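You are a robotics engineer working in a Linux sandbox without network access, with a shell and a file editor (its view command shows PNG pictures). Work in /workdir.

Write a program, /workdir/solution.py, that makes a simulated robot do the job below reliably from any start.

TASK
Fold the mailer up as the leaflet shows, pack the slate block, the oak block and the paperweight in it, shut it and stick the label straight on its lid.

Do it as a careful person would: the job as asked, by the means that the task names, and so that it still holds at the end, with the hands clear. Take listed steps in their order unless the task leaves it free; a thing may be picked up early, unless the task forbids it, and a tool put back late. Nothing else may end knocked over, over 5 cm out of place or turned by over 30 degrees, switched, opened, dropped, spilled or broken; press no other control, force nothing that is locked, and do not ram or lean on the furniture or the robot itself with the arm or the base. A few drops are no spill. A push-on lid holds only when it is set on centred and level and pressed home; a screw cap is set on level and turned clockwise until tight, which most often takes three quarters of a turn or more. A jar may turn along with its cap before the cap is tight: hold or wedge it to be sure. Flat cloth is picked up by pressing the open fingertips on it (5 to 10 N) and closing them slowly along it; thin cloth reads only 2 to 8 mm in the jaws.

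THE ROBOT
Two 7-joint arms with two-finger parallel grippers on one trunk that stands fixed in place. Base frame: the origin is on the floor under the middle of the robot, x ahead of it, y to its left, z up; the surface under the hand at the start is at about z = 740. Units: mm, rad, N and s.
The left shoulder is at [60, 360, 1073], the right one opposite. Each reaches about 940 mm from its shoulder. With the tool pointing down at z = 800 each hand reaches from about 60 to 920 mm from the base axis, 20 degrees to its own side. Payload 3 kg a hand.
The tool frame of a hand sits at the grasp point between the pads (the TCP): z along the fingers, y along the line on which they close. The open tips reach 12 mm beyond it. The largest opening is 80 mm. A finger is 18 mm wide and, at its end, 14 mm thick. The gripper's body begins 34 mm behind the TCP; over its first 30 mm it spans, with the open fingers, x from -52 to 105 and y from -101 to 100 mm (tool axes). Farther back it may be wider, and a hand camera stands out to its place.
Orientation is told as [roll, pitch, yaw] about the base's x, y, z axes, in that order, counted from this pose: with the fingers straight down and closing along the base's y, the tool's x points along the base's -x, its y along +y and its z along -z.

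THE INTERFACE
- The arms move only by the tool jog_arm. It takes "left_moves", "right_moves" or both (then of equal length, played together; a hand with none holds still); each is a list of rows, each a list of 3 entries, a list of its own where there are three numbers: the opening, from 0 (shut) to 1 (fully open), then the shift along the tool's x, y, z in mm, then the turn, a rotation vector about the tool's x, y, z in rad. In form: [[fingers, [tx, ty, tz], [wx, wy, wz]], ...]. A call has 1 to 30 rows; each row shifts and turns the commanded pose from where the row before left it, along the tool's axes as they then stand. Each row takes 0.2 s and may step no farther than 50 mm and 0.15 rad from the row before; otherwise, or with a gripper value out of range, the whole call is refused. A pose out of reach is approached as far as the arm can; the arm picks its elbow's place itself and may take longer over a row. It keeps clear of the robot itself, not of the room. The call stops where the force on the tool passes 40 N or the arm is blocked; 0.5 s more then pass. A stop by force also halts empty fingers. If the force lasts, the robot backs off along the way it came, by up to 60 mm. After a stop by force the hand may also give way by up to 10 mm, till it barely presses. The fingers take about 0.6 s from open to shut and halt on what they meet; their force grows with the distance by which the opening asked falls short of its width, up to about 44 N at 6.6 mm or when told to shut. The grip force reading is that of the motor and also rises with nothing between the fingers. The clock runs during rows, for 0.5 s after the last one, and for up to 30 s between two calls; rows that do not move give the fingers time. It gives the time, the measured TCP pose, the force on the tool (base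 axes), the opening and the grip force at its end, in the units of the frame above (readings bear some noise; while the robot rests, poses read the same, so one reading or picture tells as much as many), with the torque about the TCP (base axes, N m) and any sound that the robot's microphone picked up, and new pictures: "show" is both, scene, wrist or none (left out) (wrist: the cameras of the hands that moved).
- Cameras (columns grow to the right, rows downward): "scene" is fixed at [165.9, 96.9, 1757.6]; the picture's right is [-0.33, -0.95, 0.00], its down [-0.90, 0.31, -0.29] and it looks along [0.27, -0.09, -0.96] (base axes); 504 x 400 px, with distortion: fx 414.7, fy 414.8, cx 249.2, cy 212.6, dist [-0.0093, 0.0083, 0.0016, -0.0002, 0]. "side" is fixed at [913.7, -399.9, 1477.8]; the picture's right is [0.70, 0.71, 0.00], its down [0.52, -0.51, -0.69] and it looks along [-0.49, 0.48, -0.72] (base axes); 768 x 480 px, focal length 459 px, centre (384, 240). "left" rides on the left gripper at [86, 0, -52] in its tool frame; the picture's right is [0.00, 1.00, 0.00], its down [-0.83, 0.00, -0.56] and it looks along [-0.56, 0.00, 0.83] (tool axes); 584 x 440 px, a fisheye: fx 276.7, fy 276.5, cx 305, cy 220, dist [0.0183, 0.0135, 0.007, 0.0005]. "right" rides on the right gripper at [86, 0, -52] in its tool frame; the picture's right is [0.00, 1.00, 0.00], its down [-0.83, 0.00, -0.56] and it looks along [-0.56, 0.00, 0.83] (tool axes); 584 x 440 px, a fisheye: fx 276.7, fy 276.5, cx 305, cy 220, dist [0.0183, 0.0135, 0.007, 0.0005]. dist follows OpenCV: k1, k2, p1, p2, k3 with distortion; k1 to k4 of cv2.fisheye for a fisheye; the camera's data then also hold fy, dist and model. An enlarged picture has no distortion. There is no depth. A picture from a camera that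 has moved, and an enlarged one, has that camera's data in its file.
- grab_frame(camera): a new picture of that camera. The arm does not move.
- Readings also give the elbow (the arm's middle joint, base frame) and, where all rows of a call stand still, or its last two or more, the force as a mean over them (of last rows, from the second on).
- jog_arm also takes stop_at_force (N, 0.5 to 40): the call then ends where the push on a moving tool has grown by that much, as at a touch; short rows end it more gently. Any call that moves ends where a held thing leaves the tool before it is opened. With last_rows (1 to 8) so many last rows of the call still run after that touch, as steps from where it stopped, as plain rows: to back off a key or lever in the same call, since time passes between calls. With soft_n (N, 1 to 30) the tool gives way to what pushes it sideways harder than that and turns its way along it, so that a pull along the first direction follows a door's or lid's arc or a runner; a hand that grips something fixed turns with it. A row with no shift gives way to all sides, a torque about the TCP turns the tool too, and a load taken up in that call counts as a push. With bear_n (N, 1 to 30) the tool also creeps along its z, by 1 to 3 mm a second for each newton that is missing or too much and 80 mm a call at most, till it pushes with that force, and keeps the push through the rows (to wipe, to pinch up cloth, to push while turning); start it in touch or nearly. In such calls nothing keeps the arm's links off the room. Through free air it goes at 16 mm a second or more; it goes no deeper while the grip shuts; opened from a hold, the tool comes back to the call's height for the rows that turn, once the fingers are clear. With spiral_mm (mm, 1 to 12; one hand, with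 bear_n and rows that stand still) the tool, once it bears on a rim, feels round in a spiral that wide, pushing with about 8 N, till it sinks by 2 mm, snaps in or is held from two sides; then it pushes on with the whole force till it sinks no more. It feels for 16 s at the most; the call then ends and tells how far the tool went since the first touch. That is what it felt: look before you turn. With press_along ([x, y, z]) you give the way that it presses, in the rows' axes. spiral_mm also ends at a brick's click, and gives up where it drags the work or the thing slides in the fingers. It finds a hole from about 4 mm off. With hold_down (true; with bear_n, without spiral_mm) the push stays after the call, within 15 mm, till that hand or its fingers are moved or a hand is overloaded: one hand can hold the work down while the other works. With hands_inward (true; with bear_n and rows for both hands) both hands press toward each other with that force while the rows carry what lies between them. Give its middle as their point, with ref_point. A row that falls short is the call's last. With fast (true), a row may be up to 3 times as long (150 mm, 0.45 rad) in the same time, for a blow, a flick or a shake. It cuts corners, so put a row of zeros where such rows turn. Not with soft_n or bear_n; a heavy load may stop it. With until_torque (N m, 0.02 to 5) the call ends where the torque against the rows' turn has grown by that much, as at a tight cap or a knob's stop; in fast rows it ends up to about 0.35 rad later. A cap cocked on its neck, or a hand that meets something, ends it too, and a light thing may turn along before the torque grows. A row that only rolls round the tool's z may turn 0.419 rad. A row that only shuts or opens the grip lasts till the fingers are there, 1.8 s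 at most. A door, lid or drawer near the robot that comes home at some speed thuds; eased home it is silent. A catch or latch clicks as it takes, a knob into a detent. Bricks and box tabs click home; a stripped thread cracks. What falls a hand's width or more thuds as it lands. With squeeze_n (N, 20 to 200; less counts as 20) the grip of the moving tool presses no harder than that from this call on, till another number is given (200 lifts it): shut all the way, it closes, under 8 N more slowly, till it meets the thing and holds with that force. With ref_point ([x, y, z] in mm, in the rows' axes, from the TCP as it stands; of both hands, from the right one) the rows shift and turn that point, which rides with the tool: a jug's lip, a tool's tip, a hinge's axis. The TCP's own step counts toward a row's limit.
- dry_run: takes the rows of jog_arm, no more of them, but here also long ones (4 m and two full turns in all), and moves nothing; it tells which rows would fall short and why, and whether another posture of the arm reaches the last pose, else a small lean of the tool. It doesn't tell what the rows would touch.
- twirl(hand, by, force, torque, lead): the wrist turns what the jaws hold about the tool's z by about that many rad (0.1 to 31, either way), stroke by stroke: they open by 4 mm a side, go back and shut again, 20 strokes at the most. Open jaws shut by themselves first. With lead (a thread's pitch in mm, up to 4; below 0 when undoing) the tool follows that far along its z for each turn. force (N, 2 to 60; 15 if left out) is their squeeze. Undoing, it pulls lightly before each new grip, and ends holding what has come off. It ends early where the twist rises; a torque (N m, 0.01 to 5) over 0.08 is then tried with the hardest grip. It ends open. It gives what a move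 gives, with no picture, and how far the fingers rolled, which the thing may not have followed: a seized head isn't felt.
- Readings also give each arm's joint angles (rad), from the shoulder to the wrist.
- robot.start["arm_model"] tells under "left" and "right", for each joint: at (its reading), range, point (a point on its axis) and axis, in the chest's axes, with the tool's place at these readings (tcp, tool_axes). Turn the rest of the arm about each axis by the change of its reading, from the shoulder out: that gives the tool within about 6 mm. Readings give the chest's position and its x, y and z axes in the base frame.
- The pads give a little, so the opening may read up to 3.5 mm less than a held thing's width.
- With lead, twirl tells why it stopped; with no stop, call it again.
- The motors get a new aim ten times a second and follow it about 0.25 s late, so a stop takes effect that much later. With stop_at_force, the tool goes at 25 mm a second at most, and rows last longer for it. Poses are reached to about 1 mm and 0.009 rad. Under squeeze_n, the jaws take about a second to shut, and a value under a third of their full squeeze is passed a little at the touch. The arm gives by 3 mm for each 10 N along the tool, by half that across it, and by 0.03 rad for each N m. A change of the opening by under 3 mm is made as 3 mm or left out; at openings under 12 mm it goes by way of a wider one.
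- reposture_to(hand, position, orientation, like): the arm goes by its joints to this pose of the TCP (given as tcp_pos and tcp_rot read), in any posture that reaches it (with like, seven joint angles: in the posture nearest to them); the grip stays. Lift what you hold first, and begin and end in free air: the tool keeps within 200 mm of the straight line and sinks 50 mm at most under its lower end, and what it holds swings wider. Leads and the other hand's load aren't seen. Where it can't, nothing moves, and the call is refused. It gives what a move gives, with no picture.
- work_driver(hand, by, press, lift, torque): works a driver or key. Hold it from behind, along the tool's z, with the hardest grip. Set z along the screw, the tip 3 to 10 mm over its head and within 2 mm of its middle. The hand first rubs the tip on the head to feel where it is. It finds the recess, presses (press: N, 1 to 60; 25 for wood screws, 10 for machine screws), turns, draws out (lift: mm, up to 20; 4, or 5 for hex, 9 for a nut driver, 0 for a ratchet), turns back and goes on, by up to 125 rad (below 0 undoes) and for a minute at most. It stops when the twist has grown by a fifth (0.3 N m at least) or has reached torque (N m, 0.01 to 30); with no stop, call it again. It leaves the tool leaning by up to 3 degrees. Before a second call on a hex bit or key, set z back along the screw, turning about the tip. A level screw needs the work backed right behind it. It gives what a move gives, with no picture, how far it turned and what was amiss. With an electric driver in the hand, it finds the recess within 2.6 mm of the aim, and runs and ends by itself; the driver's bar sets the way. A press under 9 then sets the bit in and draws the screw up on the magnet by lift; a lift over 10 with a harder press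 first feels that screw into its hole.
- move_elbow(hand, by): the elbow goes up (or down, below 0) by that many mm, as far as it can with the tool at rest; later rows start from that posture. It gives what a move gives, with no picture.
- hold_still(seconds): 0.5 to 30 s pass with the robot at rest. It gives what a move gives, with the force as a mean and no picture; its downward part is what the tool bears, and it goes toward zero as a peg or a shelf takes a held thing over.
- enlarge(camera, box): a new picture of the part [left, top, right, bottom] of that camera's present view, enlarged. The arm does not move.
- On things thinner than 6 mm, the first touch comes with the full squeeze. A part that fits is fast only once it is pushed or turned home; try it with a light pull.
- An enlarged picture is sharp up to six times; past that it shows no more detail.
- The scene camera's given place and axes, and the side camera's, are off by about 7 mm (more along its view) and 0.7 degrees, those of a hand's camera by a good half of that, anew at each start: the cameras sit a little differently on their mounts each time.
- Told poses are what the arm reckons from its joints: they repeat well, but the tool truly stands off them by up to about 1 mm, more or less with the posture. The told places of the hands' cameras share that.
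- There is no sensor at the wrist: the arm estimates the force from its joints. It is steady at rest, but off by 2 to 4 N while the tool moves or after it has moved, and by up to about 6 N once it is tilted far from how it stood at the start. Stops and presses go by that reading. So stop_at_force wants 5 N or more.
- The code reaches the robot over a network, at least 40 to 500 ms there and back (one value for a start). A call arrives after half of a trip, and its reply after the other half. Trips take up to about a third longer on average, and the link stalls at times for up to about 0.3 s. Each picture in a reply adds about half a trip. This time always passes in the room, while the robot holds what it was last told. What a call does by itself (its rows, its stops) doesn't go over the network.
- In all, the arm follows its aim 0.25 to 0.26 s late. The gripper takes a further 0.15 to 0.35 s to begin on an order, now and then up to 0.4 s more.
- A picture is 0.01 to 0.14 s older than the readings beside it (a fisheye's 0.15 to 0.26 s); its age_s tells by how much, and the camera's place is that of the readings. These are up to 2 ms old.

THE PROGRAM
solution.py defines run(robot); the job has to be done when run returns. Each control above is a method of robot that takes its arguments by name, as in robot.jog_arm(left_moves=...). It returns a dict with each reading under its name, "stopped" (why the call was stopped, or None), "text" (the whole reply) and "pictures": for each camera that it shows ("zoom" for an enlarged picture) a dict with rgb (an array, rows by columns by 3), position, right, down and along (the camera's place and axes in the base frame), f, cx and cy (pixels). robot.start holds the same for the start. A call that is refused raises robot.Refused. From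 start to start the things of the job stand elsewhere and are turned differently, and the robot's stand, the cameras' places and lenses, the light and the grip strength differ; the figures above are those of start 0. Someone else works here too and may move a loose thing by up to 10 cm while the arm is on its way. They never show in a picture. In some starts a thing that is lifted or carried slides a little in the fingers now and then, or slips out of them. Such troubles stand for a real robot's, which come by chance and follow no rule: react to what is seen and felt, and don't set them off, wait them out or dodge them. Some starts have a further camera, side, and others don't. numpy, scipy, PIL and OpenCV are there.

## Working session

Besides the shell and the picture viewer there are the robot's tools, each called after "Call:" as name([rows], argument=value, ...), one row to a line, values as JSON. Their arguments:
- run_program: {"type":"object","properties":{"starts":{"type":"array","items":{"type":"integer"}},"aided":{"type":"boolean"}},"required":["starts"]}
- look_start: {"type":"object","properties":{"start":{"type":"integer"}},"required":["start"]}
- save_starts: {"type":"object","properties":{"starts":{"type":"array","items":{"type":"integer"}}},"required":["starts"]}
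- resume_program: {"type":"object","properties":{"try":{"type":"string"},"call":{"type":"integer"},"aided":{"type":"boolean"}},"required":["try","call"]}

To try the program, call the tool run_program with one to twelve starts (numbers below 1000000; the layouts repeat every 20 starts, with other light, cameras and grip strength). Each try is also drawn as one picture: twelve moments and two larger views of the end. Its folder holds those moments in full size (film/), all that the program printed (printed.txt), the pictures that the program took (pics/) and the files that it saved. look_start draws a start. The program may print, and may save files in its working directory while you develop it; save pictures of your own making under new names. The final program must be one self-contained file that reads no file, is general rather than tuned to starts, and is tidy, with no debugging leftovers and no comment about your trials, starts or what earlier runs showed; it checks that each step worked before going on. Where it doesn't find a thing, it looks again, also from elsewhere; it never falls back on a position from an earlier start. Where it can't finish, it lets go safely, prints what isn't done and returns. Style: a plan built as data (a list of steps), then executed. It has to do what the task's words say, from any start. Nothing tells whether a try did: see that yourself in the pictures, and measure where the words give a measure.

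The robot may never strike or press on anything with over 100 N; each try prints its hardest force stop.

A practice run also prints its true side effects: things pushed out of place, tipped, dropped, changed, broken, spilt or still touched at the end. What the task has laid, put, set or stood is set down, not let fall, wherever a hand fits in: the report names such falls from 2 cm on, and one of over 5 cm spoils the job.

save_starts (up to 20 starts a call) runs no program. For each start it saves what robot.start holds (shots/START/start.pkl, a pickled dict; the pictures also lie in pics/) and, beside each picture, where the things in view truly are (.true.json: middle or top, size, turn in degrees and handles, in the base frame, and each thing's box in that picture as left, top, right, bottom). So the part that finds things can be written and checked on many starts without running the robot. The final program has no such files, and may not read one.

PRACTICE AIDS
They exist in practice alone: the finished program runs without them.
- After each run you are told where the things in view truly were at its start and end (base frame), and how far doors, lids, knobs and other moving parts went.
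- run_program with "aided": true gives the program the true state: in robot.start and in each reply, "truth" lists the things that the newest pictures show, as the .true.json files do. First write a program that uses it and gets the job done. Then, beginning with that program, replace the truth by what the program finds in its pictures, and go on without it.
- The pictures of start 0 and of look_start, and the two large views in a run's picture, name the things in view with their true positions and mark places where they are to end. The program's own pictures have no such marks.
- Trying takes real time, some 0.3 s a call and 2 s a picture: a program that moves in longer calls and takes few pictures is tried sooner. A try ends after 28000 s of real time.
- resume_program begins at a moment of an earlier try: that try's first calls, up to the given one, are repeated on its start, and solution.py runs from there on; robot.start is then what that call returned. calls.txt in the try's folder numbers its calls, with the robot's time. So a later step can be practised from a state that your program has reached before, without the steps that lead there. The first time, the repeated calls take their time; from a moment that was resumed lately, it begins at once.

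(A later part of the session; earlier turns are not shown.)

```bash
cd /workdir && cat src/10_geo.py src/15_model.py src/20_steps.py
```

```text
from collections import Counter, namedtuple
from contextlib import suppress
from copy import copy
from dataclasses import dataclass, replace
from functools import partial
from itertools import product

import cv2
import numpy as np
from scipy.optimize import least_squares
from scipy.spatial import cKDTree
from scipy.spatial.transform import Rotation

X, Y, Z = np.eye(3)
HANDS = ('left', 'right')
TABLE = 740.
FULL = 80.                      # the jaws' largest opening
DOWN = np.diag([-1., 1., -1.])  # the tool's axes at zero roll, pitch and yaw


class Setback(Exception):
    """A step did not do what it was meant to do."""


# ================================================================ geometry
# Lengths are in mm and angles in degrees. A pose is (position, tool axes, opening of the jaws).

def vec(*v):
    return np.array(v, float)


def unit(v):
    return np.asarray(v, float) / np.linalg.norm(v)


def cross_matrix(v):
    return np.array([[0, -v[2], v[1]], [v[2], 0, -v[0]], [-v[1], v[0], 0]])


def rot(axis, degrees):
    K, angle = cross_matrix(unit(axis)), np.radians(degrees)
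    return np.eye(3) + np.sin(angle) * K + (1 - np.cos(angle)) * K @ K


def wrapped(angle, period=360):
    return (angle + period / 2) % period - period / 2


def level_grid(xs, ys, z):
    return np.stack(np.broadcast_arrays(xs[:, None], ys[None], np.float64(TABLE + z)), -1)


def attitude(camera, lean=0., towards=0.):
    """Tool axes of a hand that points down with its camera at the bearing `camera`, and then has
    its wrist leant by `lean` towards the bearing `towards` (counted from x to y)."""
    return rot(rot(Z, towards) @ Y, lean) @ rot(Z, camera + 180) @ DOWN


def shifted(pose, x=0., y=0., z=0.):
    return pose[0] + vec(x, y, z), pose[1], pose[2]


def backed(pose, distance):
    return pose[0] - distance * pose[1][:, 2], pose[1], pose[2]


def opened(pose, opening):
    return pose[0], pose[1], opening


def mirrored(pose):
    return pose[0] * (-1, 1, 1), np.diag([-1, 1, 1]) @ pose[1] @ np.diag([1, -1, 1]), pose[2]


class Place:
    """Where a thing stands on the table. With side = -1, poses in its frame are mirrored in x."""

    def __init__(self, x, y, yaw, side=1, lean=0):
        self.x, self.y, self.yaw, self.side = x, y, yaw, side
        self.origin, self.axes = vec(x, y, TABLE), rot(Z, yaw) @ rot(X, -lean) * (side, 1, 1)

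    def seen_from(self, side):
        return Place(self.x, self.y, self.yaw, side)

    def points(self, local):
        return self.origin + np.asarray(local) @ self.axes.T

    def local(self, points):
        return (np.asarray(points) - self.origin) @ self.axes

    def pose(self, local):
        return self.points(local[0]), self.axes @ local[1] * (1, self.side, 1), local[2]

    def local_pose(self, pose):
        return self.local(pose[0]), self.axes.T @ pose[1] * (1, self.side, 1), pose[2]

    def towards(self, other, share):
        return Place(self.x + share * (other.x - self.x), self.y + share * (other.y - self.y),
                     self.yaw + share * self.turn_to(other), self.side)

    def distance(self, other):
        return np.hypot(other.x - self.x, other.y - self.y)

    def turn_to(self, other, period=360):
        return wrapped(other.yaw - self.yaw, period)


BASE = Place(0, 0, 0)


# ---------------------------------------------------------------- the fingers

def finger_towards(R, direction):
    return 1 if R[:, 1] @ direction > 0 else -1


def support(R, points, push):
    """How far ahead, along `push`, the foremost of these points of the tool lies."""
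    return (np.array(points, float) @ R.T @ push).max() * push


def tip_at(point, push, R, opening=0., finger=0):
    """The pose whose fingertip (+1 or -1; 0 for both) pushes on a face at `point`."""
    ys = (finger * opening / 2, finger * (opening / 2 + 14)) if finger else (-opening / 2 - 14, opening / 2 + 14)
    corners = np.array([(x, y, 12.) for x in (-8.7, 8.7) for y in ys])
    middle = corners.mean(0)
    return point - support(R, corners - middle, push) - R @ middle, R, opening


# ---------------------------------------------------------------- the mailer
# Its frame: x along the long walls, y towards the lid, z up from the table.

BOARD = 3.
FRONT_EDGE, LID_EDGE, TUCK_EDGE, FLAP_EDGE = -118.3, 218., 280., 232.5


def make_panels():
    """name: (parent, a point on the crease, the crease's axis, the outline on the flat blank)"""
    def whole(*half):
        return list(half) + [(-x, y) for x, y in half[::-1]]

    panels = {
        'floor': (None, (0, 0), X, whole((93.3, -51.5), (93.3, 51.5))),
        'front': ('floor', (0, -51.5), -X, whole((90, -51.5), (90, -118.3), (11, -118.3), (9, -112.5), (4, -108.3))),
        'back': ('floor', (0, 51.5), X, whole((90, 51.5), (90, 118.3))),
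        'lid': ('back', (0, 118.3), X, whole((82, 118.3), (82, 218))),
        'tuck': ('lid', (0, 218), X, whole((77.5, 218), (77.5, 260), (74, 270), (62, 279), (53, 280))),
    }
    ear = [(90, 54.7), (132.5, 54.7), (137.5, 59.5), (137.5, 100), (112, 115), (90, 115.5)]
    wing = [(82, 121), (96, 126), (108, 132), (119, 141), (130, 153), (140, 165.5), (140, 192), (82, 213)]
    for s in (1, -1):
        for name, parent, crease, outline in (
                ('front ear', 'front', 90, [(x, -y) for x, y in ear]),
                ('back ear', 'back', 90, ear),
                ('outer', 'floor', 93.3, [(93.3, -53), (160.3, -53), (160.3, 53), (93.3, 53)]),
                ('rim', ('outer', s), 160.3, [(160.3, -50), (167.1, -50), (167.1, 50), (160.3, 50)]),
                ('inner', ('rim', s), 167.1, [(167.1, -48.5), (232.5, -45.3), (232.5, 45.3), (167.1, 48.5)]),
                ('wing', 'lid', 82, wing)):
            panels[name, s] = (parent, (s * crease, 0), -s * Y, [(s * x, y) for x, y in outline])
    return panels


PANELS = make_panels()


def panel_frame(name, angles):
    """(R, t) that takes points of the flat blank on this panel to where they are once folded."""
    parent, point, axis, _ = PANELS[name]
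    if parent is None:
        return np.eye(3), np.zeros(3)
    R, t = panel_frame(parent, angles)
    if not angles.get(name):
        return R, t
    turn, pivot = rot(axis, angles[name]), vec(*point, BOARD / 2)
    return R @ turn, t + R @ (pivot - turn @ pivot)


def on_panel(name, angles, x, y, z=0.):
    R, t = panel_frame(name, angles)
    return t + R @ vec(x, y, z)


def panel_normal(name, angles):
    return panel_frame(name, angles)[0][:, 2]


def along_outline(outline, spacing):
    corners = np.array(outline, float)
    return np.vstack([np.linspace(a, b, 1 + int(np.linalg.norm(b - a) / spacing), endpoint=False)
                      for a, b in zip(corners, np.roll(corners, -1, 0))])


def mailer_points(angles):
    """A coarse cloud of points on the mailer, in its own frame."""
    clouds = []
    for name, (_, _, _, outline) in PANELS.items():
        R, t = panel_frame(name, angles)
        flat = along_outline(outline, 35)
        flat = np.vstack([flat, (flat[::2] + flat.mean(0)) / 2])
        clouds.append(np.c_[flat, np.full(len(flat), BOARD / 2)] @ R.T + t)
    return np.vstack(clouds)


def mirrored_angles(angles, side):
    return {(name[0], name[1] * side) if isinstance(name, tuple) else name: angle for name, angle in angles.items()}


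# ---------------------------------------------------------------- the other things

BLOCKS = {'slate block': (70, 34, 16), 'oak block': (56, 44, 16), 'paperweight': (52, 40, 18)}
LABEL_WIDTH, LABEL_LENGTH, FEEDER_TOP = 60., 85., 75.
TABLE_WIDTH, LEAFLET_LEAN = 890., 27.


def rectangle(length, width):
    return np.array([(1, 1), (-1, 1), (-1, -1), (1, -1)]) * (length / 2, width / 2)


def block_box(name, place):
    length, width, height = BLOCKS[name]
    return place, (-length / 2, -width / 2, 0), (length / 2, width / 2, height)


@dataclass
class World:
    """What is known of the table and of the things on it."""
    mailer: Place
    angles: dict        # how far each panel is folded
    blocks: dict        # the places of those that are not yet packed
    feeder: Place       # of the label on it, whose free end points along -y
    edge: float         # x of the table's near edge
    bench: float        # y of the table's right edge, beside the bench
    leaflet: Place      # of the middle of its foot, in the plane of the leaning sheet
    latched: tuple = ()     # the ends at which a tab has clicked home
    filled: float = 0.      # how much of the mailer's floor is seen to be covered (mm²)
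    peeled: tuple = None    # while the label is carried: the hand, and the side and the slew of its grip
    label: Place = None     # once it lies on the lid
    pressed: bool = False   # whether the label has been pressed on

    def folded(self, angles):
        return replace(self, angles={**self.angles, **angles})

    def with_latched(self, end):
        square = {(panel, end): 90 for panel in ('front ear', 'back ear', 'outer', 'rim', 'inner')}
        return replace(self.folded({**square, 'front': 89, 'back': 89}), latched=tuple({*self.latched, end}))

    def locked(self, end):
        return end in self.latched and self.angles['outer', end] > 75

    def is_fast(self, hinge):
        """Whether a locked side wall holds this hinge."""
        if isinstance(hinge, tuple):
            return hinge[0] != 'wing' and hinge[1] in self.latched
        return hinge in ('front', 'back') and bool(self.latched)

    def carries_label(self, hand):
        return bool(self.peeled) and self.peeled[0] == hand

    def is_in_mailer(self, place):
        return len(self.latched) == 2 and (abs(self.mailer.local(place.origin)[:2]) < (90, 50)).all()

    def fixtures(self):
        """Boxes round the wall, the bench and what stands on it, the leaflet, the feeder and the camera's mast."""
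        far = 2000
        return [(BASE, (-far, self.bench + TABLE_WIDTH, -far), (far, far, far)),
                (BASE, (self.edge - 20, -far, -far), (far, self.bench - 22, 125)),
                (BASE, (self.edge + 380, -far, 0), (far, self.bench - 30, 240)),
                (self.leaflet, (-235, -12, 0), (235, 200, 315)),
                (self.feeder, (-60, -18, 0), (60, 100, FEEDER_TOP)),
                (BASE, (-190, -20, -far), (-150, 20, far))]


# ================================================================ a model of the arms and the room

class Linkage:
    """Kinematics of one arm, for many postures (rows of joint angles) at a time."""

    # Balls that cover the hand, in the tool's frame: x, y, z and radius.
    HAND = np.array([(0, 0, z, 46) for z in (-245, -210, -175, -140)]
                    + [(0, y, -62, 28) for y in np.linspace(-75, 75, 7)]
                    + [(93, 0, -60, 20), (74, 0, -73, 14), (54, 0, -87, 14), (-32, 0, -62, 22)]
                    + [(0, y, z, 14) for y in (-47, 47) for z in (-2, -22)], float)
    SHOULDERS = np.array([(0, y, -88, 34) for y in (-72, -40, 40, 72)], float)

    def __init__(self, start, hand):
        model, chest = start['arm_model'][hand], vec(*start['chest position'])
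        self.at, self.range = np.array(model['at']), np.array(model['range'])
        self.points = np.array(model['point']) + chest
        self.axes = np.array([unit(axis) for axis in model['axis']])
        self.crosses = [cross_matrix(axis) for axis in self.axes]
        self.tcp, self.tool = np.array(model['tcp']) + chest, np.array(model['tool_axes']).T
        self.handedness = 1 if hand == 'right' else -1
        self.rest = vec(0, -.3, 0, 2.55, 0, .87, 0)
        self.seeds = np.random.default_rng(0).uniform([-2, -1.2, -2.4, 1.2, -2, 0, -3], [2, 1.2, 2.4, 2.8, 2, 2.4, 1.5], (70, 7))

    def forward(self, q):
        R, t = np.tile(np.eye(3), (len(q), 1, 1)), np.zeros((len(q), 3))
        points, axes = np.empty((2, len(q), 7, 3))
        sines, cosines = np.sin(q - self.at)[:, :, None, None], np.cos(q - self.at)[:, :, None, None]
        for i, K in enumerate(self.crosses):
            points[:, i], axes[:, i] = R @ self.points[i] + t, R @ self.axes[i]
            R = R @ (np.eye(3) + sines[:, i] * K + (1 - cosines[:, i]) * (K @ K))
            t = points[:, i] - R @ self.points[i]
        return R @ self.tcp + t, R @ self.tool, points, axes

    def tool_pose(self, posture):
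        tcp, tool = self.forward(posture[None])[:2]
        return tcp[0], tool[0]

    @staticmethod
    def jacobian(tcp, points, axes):
        return np.concatenate([np.cross(axes, tcp[:, None] - points) / 300, axes], 2)

    def agility(self, q):
        """How far the postures are from singular ones, near which the arm may swing unforeseeably."""
        tcp, _, points, axes = self.forward(q)
        J = self.jacobian(tcp, points, axes)
        return np.sqrt(abs(np.linalg.eigvalsh(J.transpose(0, 2, 1) @ J)[:, 0]))

    def follow(self, q, p, R, rounds=2):
        """The postures after the least change that takes the tool to a pose, and how far they miss it."""
        for _ in range(rounds):
            tcp, tool, points, axes = self.forward(q)
            error = np.c_[(p - tcp) / 300, Rotation.from_matrix(R @ tool.transpose(0, 2, 1)).as_rotvec()]
            J = self.jacobian(tcp, points, axes)
            change = (J @ np.linalg.solve(J.transpose(0, 2, 1) @ J + 1e-3 * np.eye(6), error[:, :, None]))[:, :, 0]
            q = q + change / np.maximum(1, abs(change).max(1, keepdims=True) / .5)
        return q, 300 * np.linalg.norm(error, axis=1)

    def postures(self, p, R, known):
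        """Postures of many kinds that reach a pose, the one next to `known` first."""
        q = np.vstack([known, self.rest, self.seeds])
        for _ in range(18):
            q, miss = self.follow(np.clip(q, *self.range.T), p, R, 1)
        found = []
        for candidate in q[(miss < 2) & (self.slack(q) > .05)]:
            if all(abs(candidate - other).max() > .25 for other in found):
                found.append(candidate)
        return np.array(found).reshape(-1, 7)

    def slack(self, q):
        """How far the joints are from their ends, and the elbow from being straight (rad)."""
        return np.minimum(np.minimum(q - self.range[:, 0], self.range[:, 1] - q).min(-1), q[..., 3] - .55)

    def wander(self, way):
        """How far the tool strays from the straight line on a way through postures, and how far it sinks below its ends."""
        tcps = self.forward(way.reshape(-1, 7))[0].reshape(*way.shape[:-1], 3)
        astray = np.linalg.norm(tcps - np.linspace(tcps[0], tcps[-1], len(tcps)), axis=-1).max(0)
        return astray, np.minimum(tcps[0], tcps[-1])[..., 2] - tcps[..., 2].min(0)

    def stations(self, start, end):
        """Postures on the straight way between two, so close together that the controller takes no other way."""
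        for count in range(1, 7):
            stops = np.linspace(start, end, count + 1)
            astray, sink = self.wander(np.linspace(stops[:-1], stops[1:], 9))
            if astray.max() < 130 and sink.max() < 25 and abs(end - start).max() < 1.3 * count:
                break
        return stops[1:-1]

    def balls(self, q):
        """Balls (x, y, z, radius) that cover the arm: 7 on its pillar and upper arm, 17 on the forearm, then the hand."""
        tcp, tool, points, axes = self.forward(q)
        shoulder, elbow, wrist, hub = points[:, 1], points[:, 3], points[:, 4], self.handedness * axes[:, 5]
        back = axes[:, 4] * np.sign((axes[:, 4] * (elbow - wrist)).sum(1, keepdims=True))
        rods = [(shoulder - 280 * Z, shoulder, 75, 4), (.7 * shoulder + .3 * points[:, 2], points[:, 2], 62, 3),
                (elbow - 55 * axes[:, 3], elbow + 55 * axes[:, 3], 58, 3), (wrist + 210 * back, elbow, 60, 4),
                (wrist + 90 * hub + 30 * back, wrist + 50 * hub + 200 * back, 36, 5),
                (wrist, wrist + 80 * hub, 52, 3), (wrist, tcp - 207 * tool[:, :, 2], 48, 2)]
        centres = [np.linspace(a, b, count, axis=1) for a, b, _, count in rods]
        centres.append(tcp[:, None] + self.HAND[:, :3] @ tool.transpose(0, 2, 1))
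        radii = np.r_[np.repeat([rod[2] for rod in rods], [rod[3] for rod in rods]), self.HAND[:, 3]]
        return np.dstack([np.concatenate(centres, 1), np.broadcast_to(radii, (len(q), len(radii)))])


PILLAR, UPPER_ARM, FOREARM, ARM, HAND = slice(0, 4), slice(0, 7), slice(7, 24), slice(0, 24), slice(24, None)


def as_balls(points):
    return np.c_[points, np.zeros(len(points))]


def gap(a, b):
    """The least gap between two sets of balls, for each posture."""
    a, b = (np.float32(balls - (500, 0, 900, 0)) for balls in (a, b))
    p, q = a[..., :3], np.swapaxes(b[..., :3], -1, -2)
    squares = (p * p).sum(-1, keepdims=True) + (q * q).sum(-2, keepdims=True) - 2 * p @ q
    return (np.sqrt(abs(squares)) - a[..., :, None, 3] - b[..., None, :, 3]).min((-1, -2))


def gap_between_arms(a, b):
    """How near the hands come to each other is settled by the poses, so it is left out."""
    return np.minimum(gap(a[..., ARM, :], b), gap(a[..., HAND, :], b[..., ARM, :]))


def clearance(balls, boxes):
    """The least gap between balls and upright boxes (place, lower corner, upper corner)."""
    least = np.full(balls.shape[:-2], 999.)
    for place, lower, upper in boxes:
        local = place.local(balls[..., :3])
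        beyond = np.maximum(np.subtract(lower, local), local - upper)
        outside = np.linalg.norm(np.maximum(beyond, 0), axis=-1) + np.minimum(beyond.max(-1), 0)
        least = np.minimum(least, (outside - balls[..., 3]).min(-1))
    return least


def cloud_clearance(balls, cloud):
    gaps = np.full(balls.shape[:-1], 999.)
    near = np.linalg.norm(np.maximum(np.maximum(cloud.mins - balls[..., :3], balls[..., :3] - cloud.maxes), 0), axis=-1) < 130
    gaps[near] = cloud.query(balls[near][:, :3])[0] - balls[near][:, 3]
    return gaps.min(-1)


# ================================================================ the steps that plans are made of

Within = namedtuple('Within', 'place')              # the poses of the next steps are in this frame
Aloof = namedtuple('Aloof', 'place')                # the same, for steps in which the hands keep off the mailer
Reach = namedtuple('Reach', 'hand pose height')     # up to that height, across in a chosen posture, and down
Move = namedtuple('Move', 'paths speed options')    # {hand: poses} in step, at `speed` mm a row
Touch = namedtuple('Touch', 'hand pose')            # feels for the height of what lies under the pose
Press = namedtuple('Press', 'hand force')           # after a Touch, pushes with this force vector
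Wait = namedtuple('Wait', 'seconds')
Call = namedtuple('Call', 'function')               # function(job) senses, corrects or raises Setback
PutBack = namedtuple('PutBack', 'hand steps')       # from here on, how this hand sets its load down after a setback


def move(hand, poses, speed, **options):
    return Move({hand: poses if isinstance(poses, list) else [poses]}, speed, options)


def note(**facts):
    """A step that records something about the world which the pictures would not show."""
    return Call(lambda job: setattr(job, 'world', replace(job.world, **facts)))


def raised_to(pose, height):
    return vec(*pose[0][:2], max(pose[0][2], TABLE + height)), pose[1], pose[2]


def in_step(now, paths, length, angle):
    """Cuts the paths of one hand or both into rows: a list of {hand: pose}."""
    rows, now = [], {hand: now[hand] for hand in paths}
    for i in range(max(map(len, paths.values()))):
        goals = {hand: path[min(i, len(path) - 1)] for hand, path in paths.items()}
        twists = {hand: Rotation.from_matrix(now[hand][1].T @ goal[1]).as_rotvec() for hand, goal in goals.items()}
        count = max(max(np.linalg.norm(goals[hand][0] - now[hand][0]) / length, np.linalg.norm(twists[hand]) / angle)
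                    for hand in goals)
        count = max(1, int(np.ceil(count - 1e-6)))
        for share in np.arange(1, count + 1) / count:
            rows.append({hand: (now[hand][0] + share * (goal[0] - now[hand][0]),
                                now[hand][1] @ Rotation.from_rotvec(share * twists[hand]).as_matrix(), goal[2])
                         for hand, goal in goals.items()})
        now = goals
    return rows


class Rehearsal:
    """Plays steps on the model of the arms. Chooses the posture in which each Reach arrives, and
    tells the least margin (mm) that is then kept to the room, the other arm and the joints' ends."""

    ENOUGH = 45.

    def __init__(self, steps, aims):
        self.frames, self.legs = [dict(aims)], [[hand, None, 0] for hand in HANDS]
        self.aloof, place, now = set(), Within(BASE), dict(aims)
        for index, step in enumerate(steps):
            first = len(self.frames)
            if isinstance(step, (Within, Aloof)):
                place = step
            elif isinstance(step, Move):
                self.play(now, {hand: [place.place.pose(pose) for pose in path] for hand, path in step.paths.items()})
            elif isinstance(step, Touch):
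                self.play(now, {step.hand: [place.place.pose(step.pose)]})
            elif isinstance(step, Reach):
                goal = place.place.pose(step.pose)
                self.play(now, {step.hand: [raised_to(now[step.hand], step.height)]})
                self.frames.append(dict(now))
                now[step.hand], first = raised_to(goal, step.height), len(self.frames)
                self.legs.append([step.hand, index, first])
                self.frames.append(dict(now))
                self.play(now, {step.hand: [goal]})
            if isinstance(place, Aloof):
                self.aloof |= {id(pose) for frame in self.frames[first:] for pose in frame.values()}
        self.frames.append(dict(now))

    def play(self, now, paths):
        for row in in_step(now, paths, 50, .2):
            now.update(row)
            last = self.frames[-1]
            if any(np.linalg.norm(now[h][0] - last[h][0]) > 22 or abs(now[h][1] - last[h][1]).max() > .1 for h in row):
                self.frames.append(dict(now))

    def hand_balls(self):
        """Balls that cover all the room which the hands take up on their way, and which of them are to keep off the mailer."""
        poses = {id(pose): pose for hand, index, first in self.legs if index is not None for pose in self.poses_of(hand, first)}
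        swept = []
        for p, R, opening in poses.values():
            balls = np.vstack([Linkage.SHOULDERS, Linkage.HAND])
            balls[-4:, 1] *= (opening / 2 + 7) / 47
            swept.append(np.c_[p + balls[:, :3] @ R.T, balls[:, 3]])
        return np.vstack(swept), np.repeat([key in self.aloof for key in poses], len(swept[0]))

    def poses_of(self, hand, first):
        end = min([start for h, _, start in self.legs if h == hand and start > first] + [len(self.frames)])
        return [frame[hand] for frame in self.frames[first:end]]

    @staticmethod
    def own_margin(linkage, q, boxes, cloud, with_hand=False):
        balls = linkage.balls(q.reshape(-1, 7)).reshape(*q.shape[:-1], -1, 4)
        outer = balls[..., FOREARM.start:, :] if with_hand else balls[..., FOREARM, :]
        cramped = (q[..., 3] > 2.65) & (-linkage.handedness * q[..., 4] > 1.1)      # the controller then wants more room
        wrist = balls[..., FOREARM.stop - 5:, :]
        margins = [200 * linkage.slack(q), clearance(outer, boxes), cloud_clearance(outer, cloud),
                   (outer[..., 2] - outer[..., 3]).min(-1) - TABLE, gap(balls[..., UPPER_ARM, :], wrist) - 20,
                   np.where(cramped, gap(balls[..., PILLAR, :], wrist) - 90, np.inf)]
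        return np.min(margins, (0, 1)), balls

    def try_leg(self, linkage, starts, poses, boxes, cloud):
        """The best few of these postures: their margins, and their joints and balls at each pose."""
        q, track, strain, last = starts, [], np.zeros(len(starts)), None
        for pose in poses:
            if pose is not last:
                after, miss = linkage.follow(q, *pose[:2])
                strain = np.maximum(strain, np.maximum(abs(after - q).max(1) / .7, miss / 25))
                q, last = after, pose
                track.append(q)
        margins, balls = self.own_margin(linkage, np.array(track), boxes, cloud)
        agility = linkage.agility(np.vstack(track)).reshape(len(track), -1).min(0)
        margins = np.min([margins, 80 * (1 - strain), 300 * (agility - .07)], 0)
        times = np.cumsum([a is not b for a, b in zip(poses, [None] + poses)]) - 1
        best = np.argsort(abs(starts - linkage.rest)[:, :6].sum(1) - np.minimum(margins, self.ENOUGH))[:12]
        return margins[best], np.array(track)[times][:, best], balls[times][:, best]

    def choose(self, linkages, joints, boxes, cloud, at_least=-np.inf):
        """Returns the margin, and the posture for each Reach by its place in the list of steps."""
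        options, balls = [], {hand: np.zeros((len(self.frames), HAND.start + len(Linkage.HAND), 4)) for hand in HANDS}
        for hand, index, first in self.legs:
            poses, linkage = self.poses_of(hand, first), linkages[hand]
            starts = joints[hand][None] if index is None else linkage.postures(*poses[0][:2], joints[hand])
            if not len(starts):
                return -999., None
            options.append(self.try_leg(linkage, starts, poses, boxes, cloud))
            if index is not None and options[-1][0].max() < at_least:
                return options[-1][0].max(), None
            balls[hand][first:first + len(poses)] = options[-1][2][:, 0]
        for _ in range(2):
            least, postures, now = np.inf, {}, dict(joints)
            for (hand, index, first), (margins, track, swept) in zip(self.legs, options):
                other = balls[HANDS[hand == 'left']][first:first + len(track), None]
                margins, effort = np.minimum(margins, gap_between_arms(swept, other).min(0) - 15), 0
                if index is not None:
                    way = np.linspace(now[hand], track[0], 10)
                    free, passing = self.own_margin(linkages[hand], way[1:-1], boxes, cloud, with_hand=True)
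                    astray, sink = linkages[hand].wander(way)
                    margins = np.min([margins, free, gap(passing, other[:1]).min(0) - 15, (300 - astray) / 2, 75 - sink], 0)
                    effort = abs(track[0] - now[hand]).sum(1) + abs(track[0] - linkages[hand].rest)[:, :6].sum(1)
                best = np.argmax(np.minimum(margins, self.ENOUGH) - effort)
                postures[index], now[hand] = track[0, best], track[-1, best]
                balls[hand][first:first + len(track)] = swept[:, best]
                if index is not None or len(track) > 1 and abs(track[-1] - track[0]).max() > .3:
                    least = min(least, margins[best])
        return least, postures
```

```bash
cd /workdir && cat src/25_arms.py src/30_vision.py
```

```text
# ================================================================ moving the arms

class Arms:
    """Moves the hands through poses given in the base frame, and keeps the latest readings."""

    def __init__(self, robot):
        self.robot, self.last = robot, robot.start
        self.aim = {hand: (*self.pose(hand), FULL if self.width(hand) > 78 else self.width(hand)) for hand in HANDS}
        self.heard = ''

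    def pose(self, hand):
        return vec(*self.last[hand + '_tcp_pos']), Rotation.from_euler('xyz', self.last[hand + '_tcp_rot']).as_matrix() @ DOWN

    def push(self, hand):
        return -vec(*self.last[hand + '_wrist_force'])

    def width(self, hand):
        return self.last[hand + '_gripper_width']

    def holds(self, hand):
        return self.aim[hand][2] == 0 and self.width(hand) > .8

    def joints(self):
        return {hand: vec(*self.last[hand + '_joint angles']) for hand in HANDS}

    def call(self, name, **arguments):
        try:
            self.last = {**self.last, **getattr(self.robot, name)(**arguments)}
        except self.robot.Refused as refusal:
            raise Setback(f'{name} was refused: {refusal}')
        self.heard += ' '.join(line for line in self.last['text'].split('\n') if 'heard' in line)

    def take_pose_as_aim(self, *hands):
        for hand in hands:
            self.aim[hand] = (*self.pose(hand), self.aim[hand][2])

    def go(self, paths, speed=45., turn=.145, **options):
        """Plays the paths. Returns whether a touch that was asked for ended them."""
        rows = in_step(self.aim, paths, speed, turn)
        while rows:
            moves = {hand + '_moves': [] for hand in paths}
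            for row in rows[:30]:
                for hand, (p, R, opening) in row.items():
                    start, axes, _ = self.aim[hand]
                    moves[hand + '_moves'].append([float(np.clip(opening / FULL, 0, 1)), (axes.T @ (p - start)).tolist(),
                                                   Rotation.from_matrix(axes.T @ R).as_rotvec().tolist()])
                self.aim.update(row)
            self.call('jog_arm', **moves, **options)
            stop = self.last['stopped']
            if stop or 'out of reach' in self.last['text']:
                self.take_pose_as_aim(*paths)
                if stop and 'as much as was asked' in stop:
                    return True
                if not stop or 'left the tool' not in stop:
                    raise Setback(stop or 'a pose was out of reach')
                if not all(path[-1][2] == 0 for path in paths.values()):
                    return self.go({hand: path[-1:] for hand, path in paths.items()}, speed, turn, **options)
                raise Setback('the jaws lost what they held')
            rows = rows[30:]
        return False

    def swing(self, hand, pose, posture):
        """Goes by the joints to a pose in free air."""
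        angles = Rotation.from_matrix(pose[1] @ DOWN).as_euler('xyz')
        self.call('reposture_to', hand=hand, position=pose[0].tolist(), orientation=angles.tolist(), like=posture.tolist())
        if self.last['stopped'] or np.linalg.norm(self.pose(hand)[0] - pose[0]) > 5:
            self.take_pose_as_aim(hand)
            raise Setback(self.last['stopped'] or 'a pose was not reached')
        self.aim[hand] = (*pose[:2], self.aim[hand][2])


# ================================================================ pictures

CAMERAS = ('scene', *HANDS)


def ramp(values, low, high):
    return np.clip((values - low) / (high - low), 0, 1)


def closed(image, size):
    """The image with its dips filled where they are narrower than `size` pixels."""
    return cv2.morphologyEx(image, cv2.MORPH_CLOSE, np.ones((2 * round(size / 2) + 1,) * 2, np.uint8))


class View:
    """A picture, its camera, and which of its pixels are free of the robot."""

    def __init__(self, camera, picture, balls, opening, error):
        self.camera, self.rgb = camera, np.float32(picture['rgb'])
        self.told = vec(*picture['position']), np.array([picture[axis] for axis in ('right', 'down', 'along')]).T
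        self.focal, self.centre = vec(picture['f'], picture.get('fy', picture['f'])), vec(picture['cx'], picture['cy'])
        self.fisheye = 'fish' in str(picture.get('model'))
        self.dist = np.zeros(5) if picture.get('dist') is None else vec(*picture['dist'])
        self.correct(error)
        self.free = np.ones(self.rgb.shape[:2], np.uint8)
        if camera in HANDS:
            down, right = np.indices(self.free.shape) - self.centre[::-1, None, None]
            self.free[(down > 165) | (down > 66) & (abs(right) > 1.1 * opening) | (np.hypot(down, right) > 290)] = 0
        for ball, pixel in zip(balls, self.project(balls[:, :3])):
            ray = ball[:3] - self.position
            if ray @ self.axes[:, 2] > 40:
                depth = .8 * np.linalg.norm(ray) if self.fisheye else ray @ self.axes[:, 2]
                cv2.circle(self.free, tuple(map(int, pixel)), int(self.focal[0] * (ball[3] + 16) / depth), 0, -1)
        self.find_clues()

    def correct(self, error):
        """`error` is the camera's shift (mm) and turn (degrees) from its told place, in its own axes."""
        position, axes = self.told
        self.position, self.axes = position + axes @ error[:3], axes @ Rotation.from_rotvec(error[3:], degrees=True).as_matrix()

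    def project(self, points):
        """The pixels of these points; far outside the picture for those that lie behind the camera."""
        local = (np.asarray(points) - self.position) @ self.axes
        plane, k = local[..., :2] / np.maximum(local[..., 2:], 1e-3), self.dist
        squared = (plane ** 2).sum(-1, keepdims=True) + 1e-12
        if self.fisheye:
            angle = np.arctan(np.sqrt(squared))
            plane = plane * angle * np.polyval([*k[::-1], 1], angle ** 2) / np.sqrt(squared)
        else:
            tangential, near = vec(k[3], k[2]), np.minimum(squared, 1.2)
            plane = plane * (np.polyval([k[4], k[1], k[0], 1], near) + 2 * np.clip(plane @ tangential, -1, 1)[..., None]) + near * tangential
        return np.clip(plane * self.focal + self.centre, -2000, 2000)

    def pixel_size(self, points):
        return np.linalg.norm(points - self.position, axis=-1) / self.focal[0]

    def sample(self, image, points, outside=0.):
        return at_pixels(image, self.project(points), outside)

    def where_free(self, image, points):
        """The image's values at these points, and NaN where they are hidden."""
        return self.sample(np.where(self.free.reshape(self.free.shape + (1,) * (image.ndim - 2)), image, np.nan), points, np.nan)

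    def table_white(self):
        """The colour of the brighter part of the table's middle or, where that is out of sight, of the picture."""
        colours = self.where_free(self.rgb, level_grid(np.arange(460, 760, 8.), np.arange(-240, 520, 8.), 0)).reshape(-1, 3)
        colours = colours[np.isfinite(colours[:, 0])]
        if len(colours) < 400:
            colours = self.rgb[self.free > 0]
        return np.median(colours[colours[:, 0] >= np.percentile(colours[:, 0], 55)], 0)

    def find_clues(self):
        """Scales the colours so that the table is white, and works out the signs of the things."""
        linear = (self.rgb + 8) / np.float32(self.table_white() + 8)
        red, green, blue = cv2.split(linear)
        grey, size = linear.mean(2), 1.3 * (self.position[2] - TABLE) / self.focal[0]
        self.greenness, warmth = np.log(green / np.maximum(red, blue)), np.log(red / blue)
        is_green, is_warm, shade = ramp(self.greenness, .06, .2), ramp(closed(warmth, 8 / size), .15, .36), -np.log(grey)
        lit = np.log(closed(cv2.blur(grey, (5, 5)), 85 / size))
        self.pattern, self.pallor = closed(warmth, 14 / size) - warmth, np.where(is_green < .3, np.log(blue), np.nan)
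        self.clues = {'green': Clue(is_green, green - np.maximum(red, blue), .03),
                      'warm': Clue(is_warm * (1 - is_green), closed(red - blue, 8 / size), .08),
                      'dark': Clue(ramp(closed((shade + lit) * (1 - is_green), 8 / size), .22, .5) * (1 - is_warm),
                                   closed(-grey, 8 / size), .08),
                      'black': Clue(ramp(shade, .45, .8) * (1 - is_green), -grey, .08),
                      'white': Clue(1 - ramp(shade, .3, .6), closed(grey, 5 / size), .1)}


# For each pixel: how likely it shows a thing, a value that falls across the thing's outline, and the least fall that counts.
Clue = namedtuple('Clue', 'likely value least')


def at_pixels(image, pixels, outside=0.):
    grid = np.float32(pixels if pixels.ndim == 3 else pixels[None])
    values = cv2.remap(np.float32(image), grid, None, cv2.INTER_LINEAR, borderValue=(outside,) * 3)
    return values if pixels.ndim == 3 else values[0]


# ================================================================ fitting shapes to pictures

class Shape:
    """Flat faces on parts that are hinged to each other. Its state is x, y, yaw and the angle of each hinge."""

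    def __init__(self, clue, faces, hinges=(), spacing=10):
        """faces: (part, corners anticlockwise as seen from outside); hinges: (parent part, pivot, axis) for the parts after the first."""
        outlines = [along_outline(corners, spacing) for _, corners in faces]
        counts = np.array([len(outline) for outline in outlines])
        self.clue, self.hinges, self.local = clue, hinges, np.vstack(outlines)
        self.part, self.face = np.repeat([part for part, _ in faces], counts), np.repeat(np.arange(len(faces)), counts)
        self.faces = np.split(np.arange(counts.sum()), np.cumsum(counts)[:-1])
        self.next = np.concatenate([np.roll(indices, -1) for indices in self.faces])
        self.axes = np.array([Z] + [axis for _, _, axis in hinges])

    def points(self, state):
        turns = Rotation.from_rotvec(self.axes * state[2:, None], degrees=True).as_matrix()
        R, t = [turns[0]], [vec(*state[:2], TABLE)]
        for (parent, pivot, _), turn in zip(self.hinges, turns[1:]):
            R.append(R[parent] @ turn)
            t.append(t[parent] + R[parent] @ pivot - R[-1] @ pivot)
        return np.einsum('nij,nj->ni', np.array(R)[self.part], self.local) + np.array(t)[self.part]

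    def draw(self, view, points):
        """The silhouette, the pixels of the points, and which of them are on faces turned to the camera."""
        pixels, mask = view.project(points), np.zeros_like(view.free)
        after = pixels[self.next]
        facing = np.bincount(self.face, pixels[:, 1] * after[:, 0] - pixels[:, 0] * after[:, 1]) > 0
        for face in np.flatnonzero(facing):
            cv2.fillPoly(mask, [np.int32(8 * pixels[self.faces[face]])], 1, shift=3)
        return mask, pixels, facing[self.face]

    def matcher(self, views):
        """A function of the state: by how much area (mm²) the silhouettes cover the thing rather than anything else."""
        weights = [(2 * view.clues[self.clue].likely - 1) * view.free for view in views]

        def match(state):
            points, area = self.points(state), 0.
            for view, weight in zip(views, weights):
                mask = self.draw(view, points)[0]
                area += cv2.mean(weight, mask)[0] * cv2.countNonZero(mask) * view.pixel_size(vec(*state[:2], TABLE)) ** 2
            return area
        return match

    def sureness(self, views, state):
        """The share of the silhouette that shows the thing, times the share of its outline that lies on edges, in the two best views."""
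        shares = []
        for view in views:
            mask, (found, _, _, tested) = self.draw(view, self.points(state))[0] * view.free, self.edges(view, state, 2)
            shares.append(cv2.mean(view.clues[self.clue].likely, mask)[0] * len(found) / (tested + 4))
        return np.mean(sorted(shares)[-2:])

    def edges(self, view, state, reach):
        """Looks across the silhouette, up to `reach` mm: for which points an edge is found, at which pixels,
        its normals, and how many points were in sight."""
        points, clue = self.points(state), view.clues[self.clue]
        mask, pixels, facing = self.draw(view, points)
        middle, along = (pixels + pixels[self.next]) / 2, pixels[self.next] - pixels
        length = np.linalg.norm(along, axis=1, keepdims=True) + 1e-9
        normal = along[:, ::-1] * (-1, 1) / length
        span = max(2., reach / view.pixel_size(vec(*state[:2], TABLE)))
        steps = np.arange(-span - 1.5, span + 1.6, .5)
        across = middle[:, None] + normal[:, None] * steps[:, None]
        covered = at_pixels(mask, across)
        found = np.flatnonzero(facing & (length[:, 0] > 1.5) & (at_pixels(view.free, across).min(1) > .99)
                               & (covered[:, (steps > 2) & (steps < 6)].max(1) < .5) & (covered[:, (steps < -1) & (steps > -3)].min(1) > .5))
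        if not len(found):
            return found, middle[found], normal[found], 0
        profile = sum(at_pixels(clue.value, across[found] + shift * along[found, None]) for shift in (-.33, 0, .33)) / 3
        falls, places = profile[:, :-6] - profile[:, 6:], steps[3:-3]
        peak = np.argmax(falls * (1 - .5 * (places / span) ** 2), 1)
        near = np.maximum(falls - falls[np.arange(len(found)), peak, None] / 2, 0) * (abs(places - places[peak, None]) < 2.1)
        offset, sharp = near @ places / (near.sum(1) + 1e-9), falls[np.arange(len(found)), peak] > clue.least
        return found[sharp], (middle[found] + normal[found] * offset[:, None])[sharp], normal[found[sharp]], len(found)

    def fit(self, views, state, expected, spread, reaches=(9, 5, 3), cameras=None):
        """The state whose outline lies best on the edges in the pictures, with `spread` as the doubt about the expected one.
        `cameras` holds the cameras' errors if those are to be fitted too."""
        def misses(unknowns):
            points = self.points(unknowns[:len(state)])
            middles, out = (points + points[self.next]) / 2, [(unknowns - prior) / doubt]
            for view, (found, pixels, normals, _) in zip(views, edges):
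                if cameras:
                    cameras[view.camera] = unknowns[len(state):].reshape(-1, 6)[CAMERAS.index(view.camera)]
                    view.correct(cameras[view.camera])
                miss = ((view.project(middles[found]) - pixels) * normals).sum(1)
                out.append(np.sign(miss) * np.sqrt(np.log1p(miss ** 2)) / 1.2)
            return np.concatenate(out)

        unknowns, prior, doubt = state, expected, spread
        if cameras:
            unknowns, prior = np.concatenate([state, *[cameras[camera] for camera in CAMERAS]]), np.r_[expected, np.zeros(18)]
            doubt = np.r_[spread, np.repeat([6, .6, 3, .3, 3, .3], 3)]
        for reach in reaches:
            edges = [self.edges(view, unknowns[:len(state)], reach) for view in views]
            unknowns = unknowns + least_squares(lambda change: misses(unknowns + change), 0 * unknowns, x_scale='jac', max_nfev=8, ftol=1e-3).x
            misses(unknowns)
        return unknowns[:len(state)]


def without(views, *things):
    """These views with the things, each a shape and its place, blotted out."""
    views = [copy(view) for view in views]
    for view, (shape, place) in product(views, things):
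        view.free = view.free * (cv2.dilate(shape.draw(view, shape.points(state_of(place)))[0], np.ones((7, 7), np.uint8)) == 0)
    return views


def climb(match, state, steps):
    """Tries steps {index: size} up and down, then shorter ones, for as long as the match gets better."""
    best = match(state)
    for share in (1, .35, .12):
        for _ in range(8):
            before = best
            for (index, size), sign in product(steps.items(), (1, -1)):
                other = state + sign * share * size * (np.arange(len(state)) == index)
                value = match(other)
                if value > best:
                    state, best = other, value
            if best == before:
                break
    return best, state


def best_of(results):
    return max(results, key=lambda result: result[0])


def box_shape(clue, lower, upper):
    foot = rectangle(*np.subtract(upper, lower)[:2]) + np.add(lower, upper)[:2] / 2
    sides = [[(*a, lower[2]), (*b, lower[2]), (*b, upper[2]), (*a, upper[2])] for a, b in zip(foot, np.roll(foot, -1, 0))]
    return Shape(clue, [(0, corners) for corners in [[(*corner, upper[2]) for corner in foot], *sides]], spacing=8)


def mailer_shape():
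    names, faces = list(PANELS), []
    for part, (_, _, _, outline) in enumerate(PANELS.values()):
        corners = outline if cv2.contourArea(np.float32(outline), True) > 0 else outline[::-1]
        faces += [(part, [(*corner, BOARD) for corner in corners]), (part, [(*corner, 0) for corner in corners[::-1]])]
    return Shape('green', faces, [(names.index(parent), vec(*point, BOARD / 2), axis) for parent, point, axis, _ in list(PANELS.values())[1:]])


def state_of(place, angles=None):
    return vec(place.x, place.y, place.yaw, *[angles[name] for name in HINGES if angles])


HINGES = list(PANELS)[1:]
MAILER = mailer_shape()
BLOCK_SHAPES = {name: box_shape('dark' if name == 'slate block' else 'warm', *block_box(name, None)[1:]) for name in BLOCKS}
FEEDER = box_shape('black', (-60, -18, 0), (60, 100, FEEDER_TOP))
LABEL, LID_LABEL = (Shape('white', [(0, np.c_[rectangle(LABEL_WIDTH, LABEL_LENGTH), np.full(4, z)])], spacing=6) for z in (FEEDER_TOP, 69))
LEAFLET = Shape('green', [(0, [rot(X, -LEAFLET_LEAN) @ (x, 0, z) for x, z in rectangle(420, 310) + (0, 150)])], spacing=30)
```

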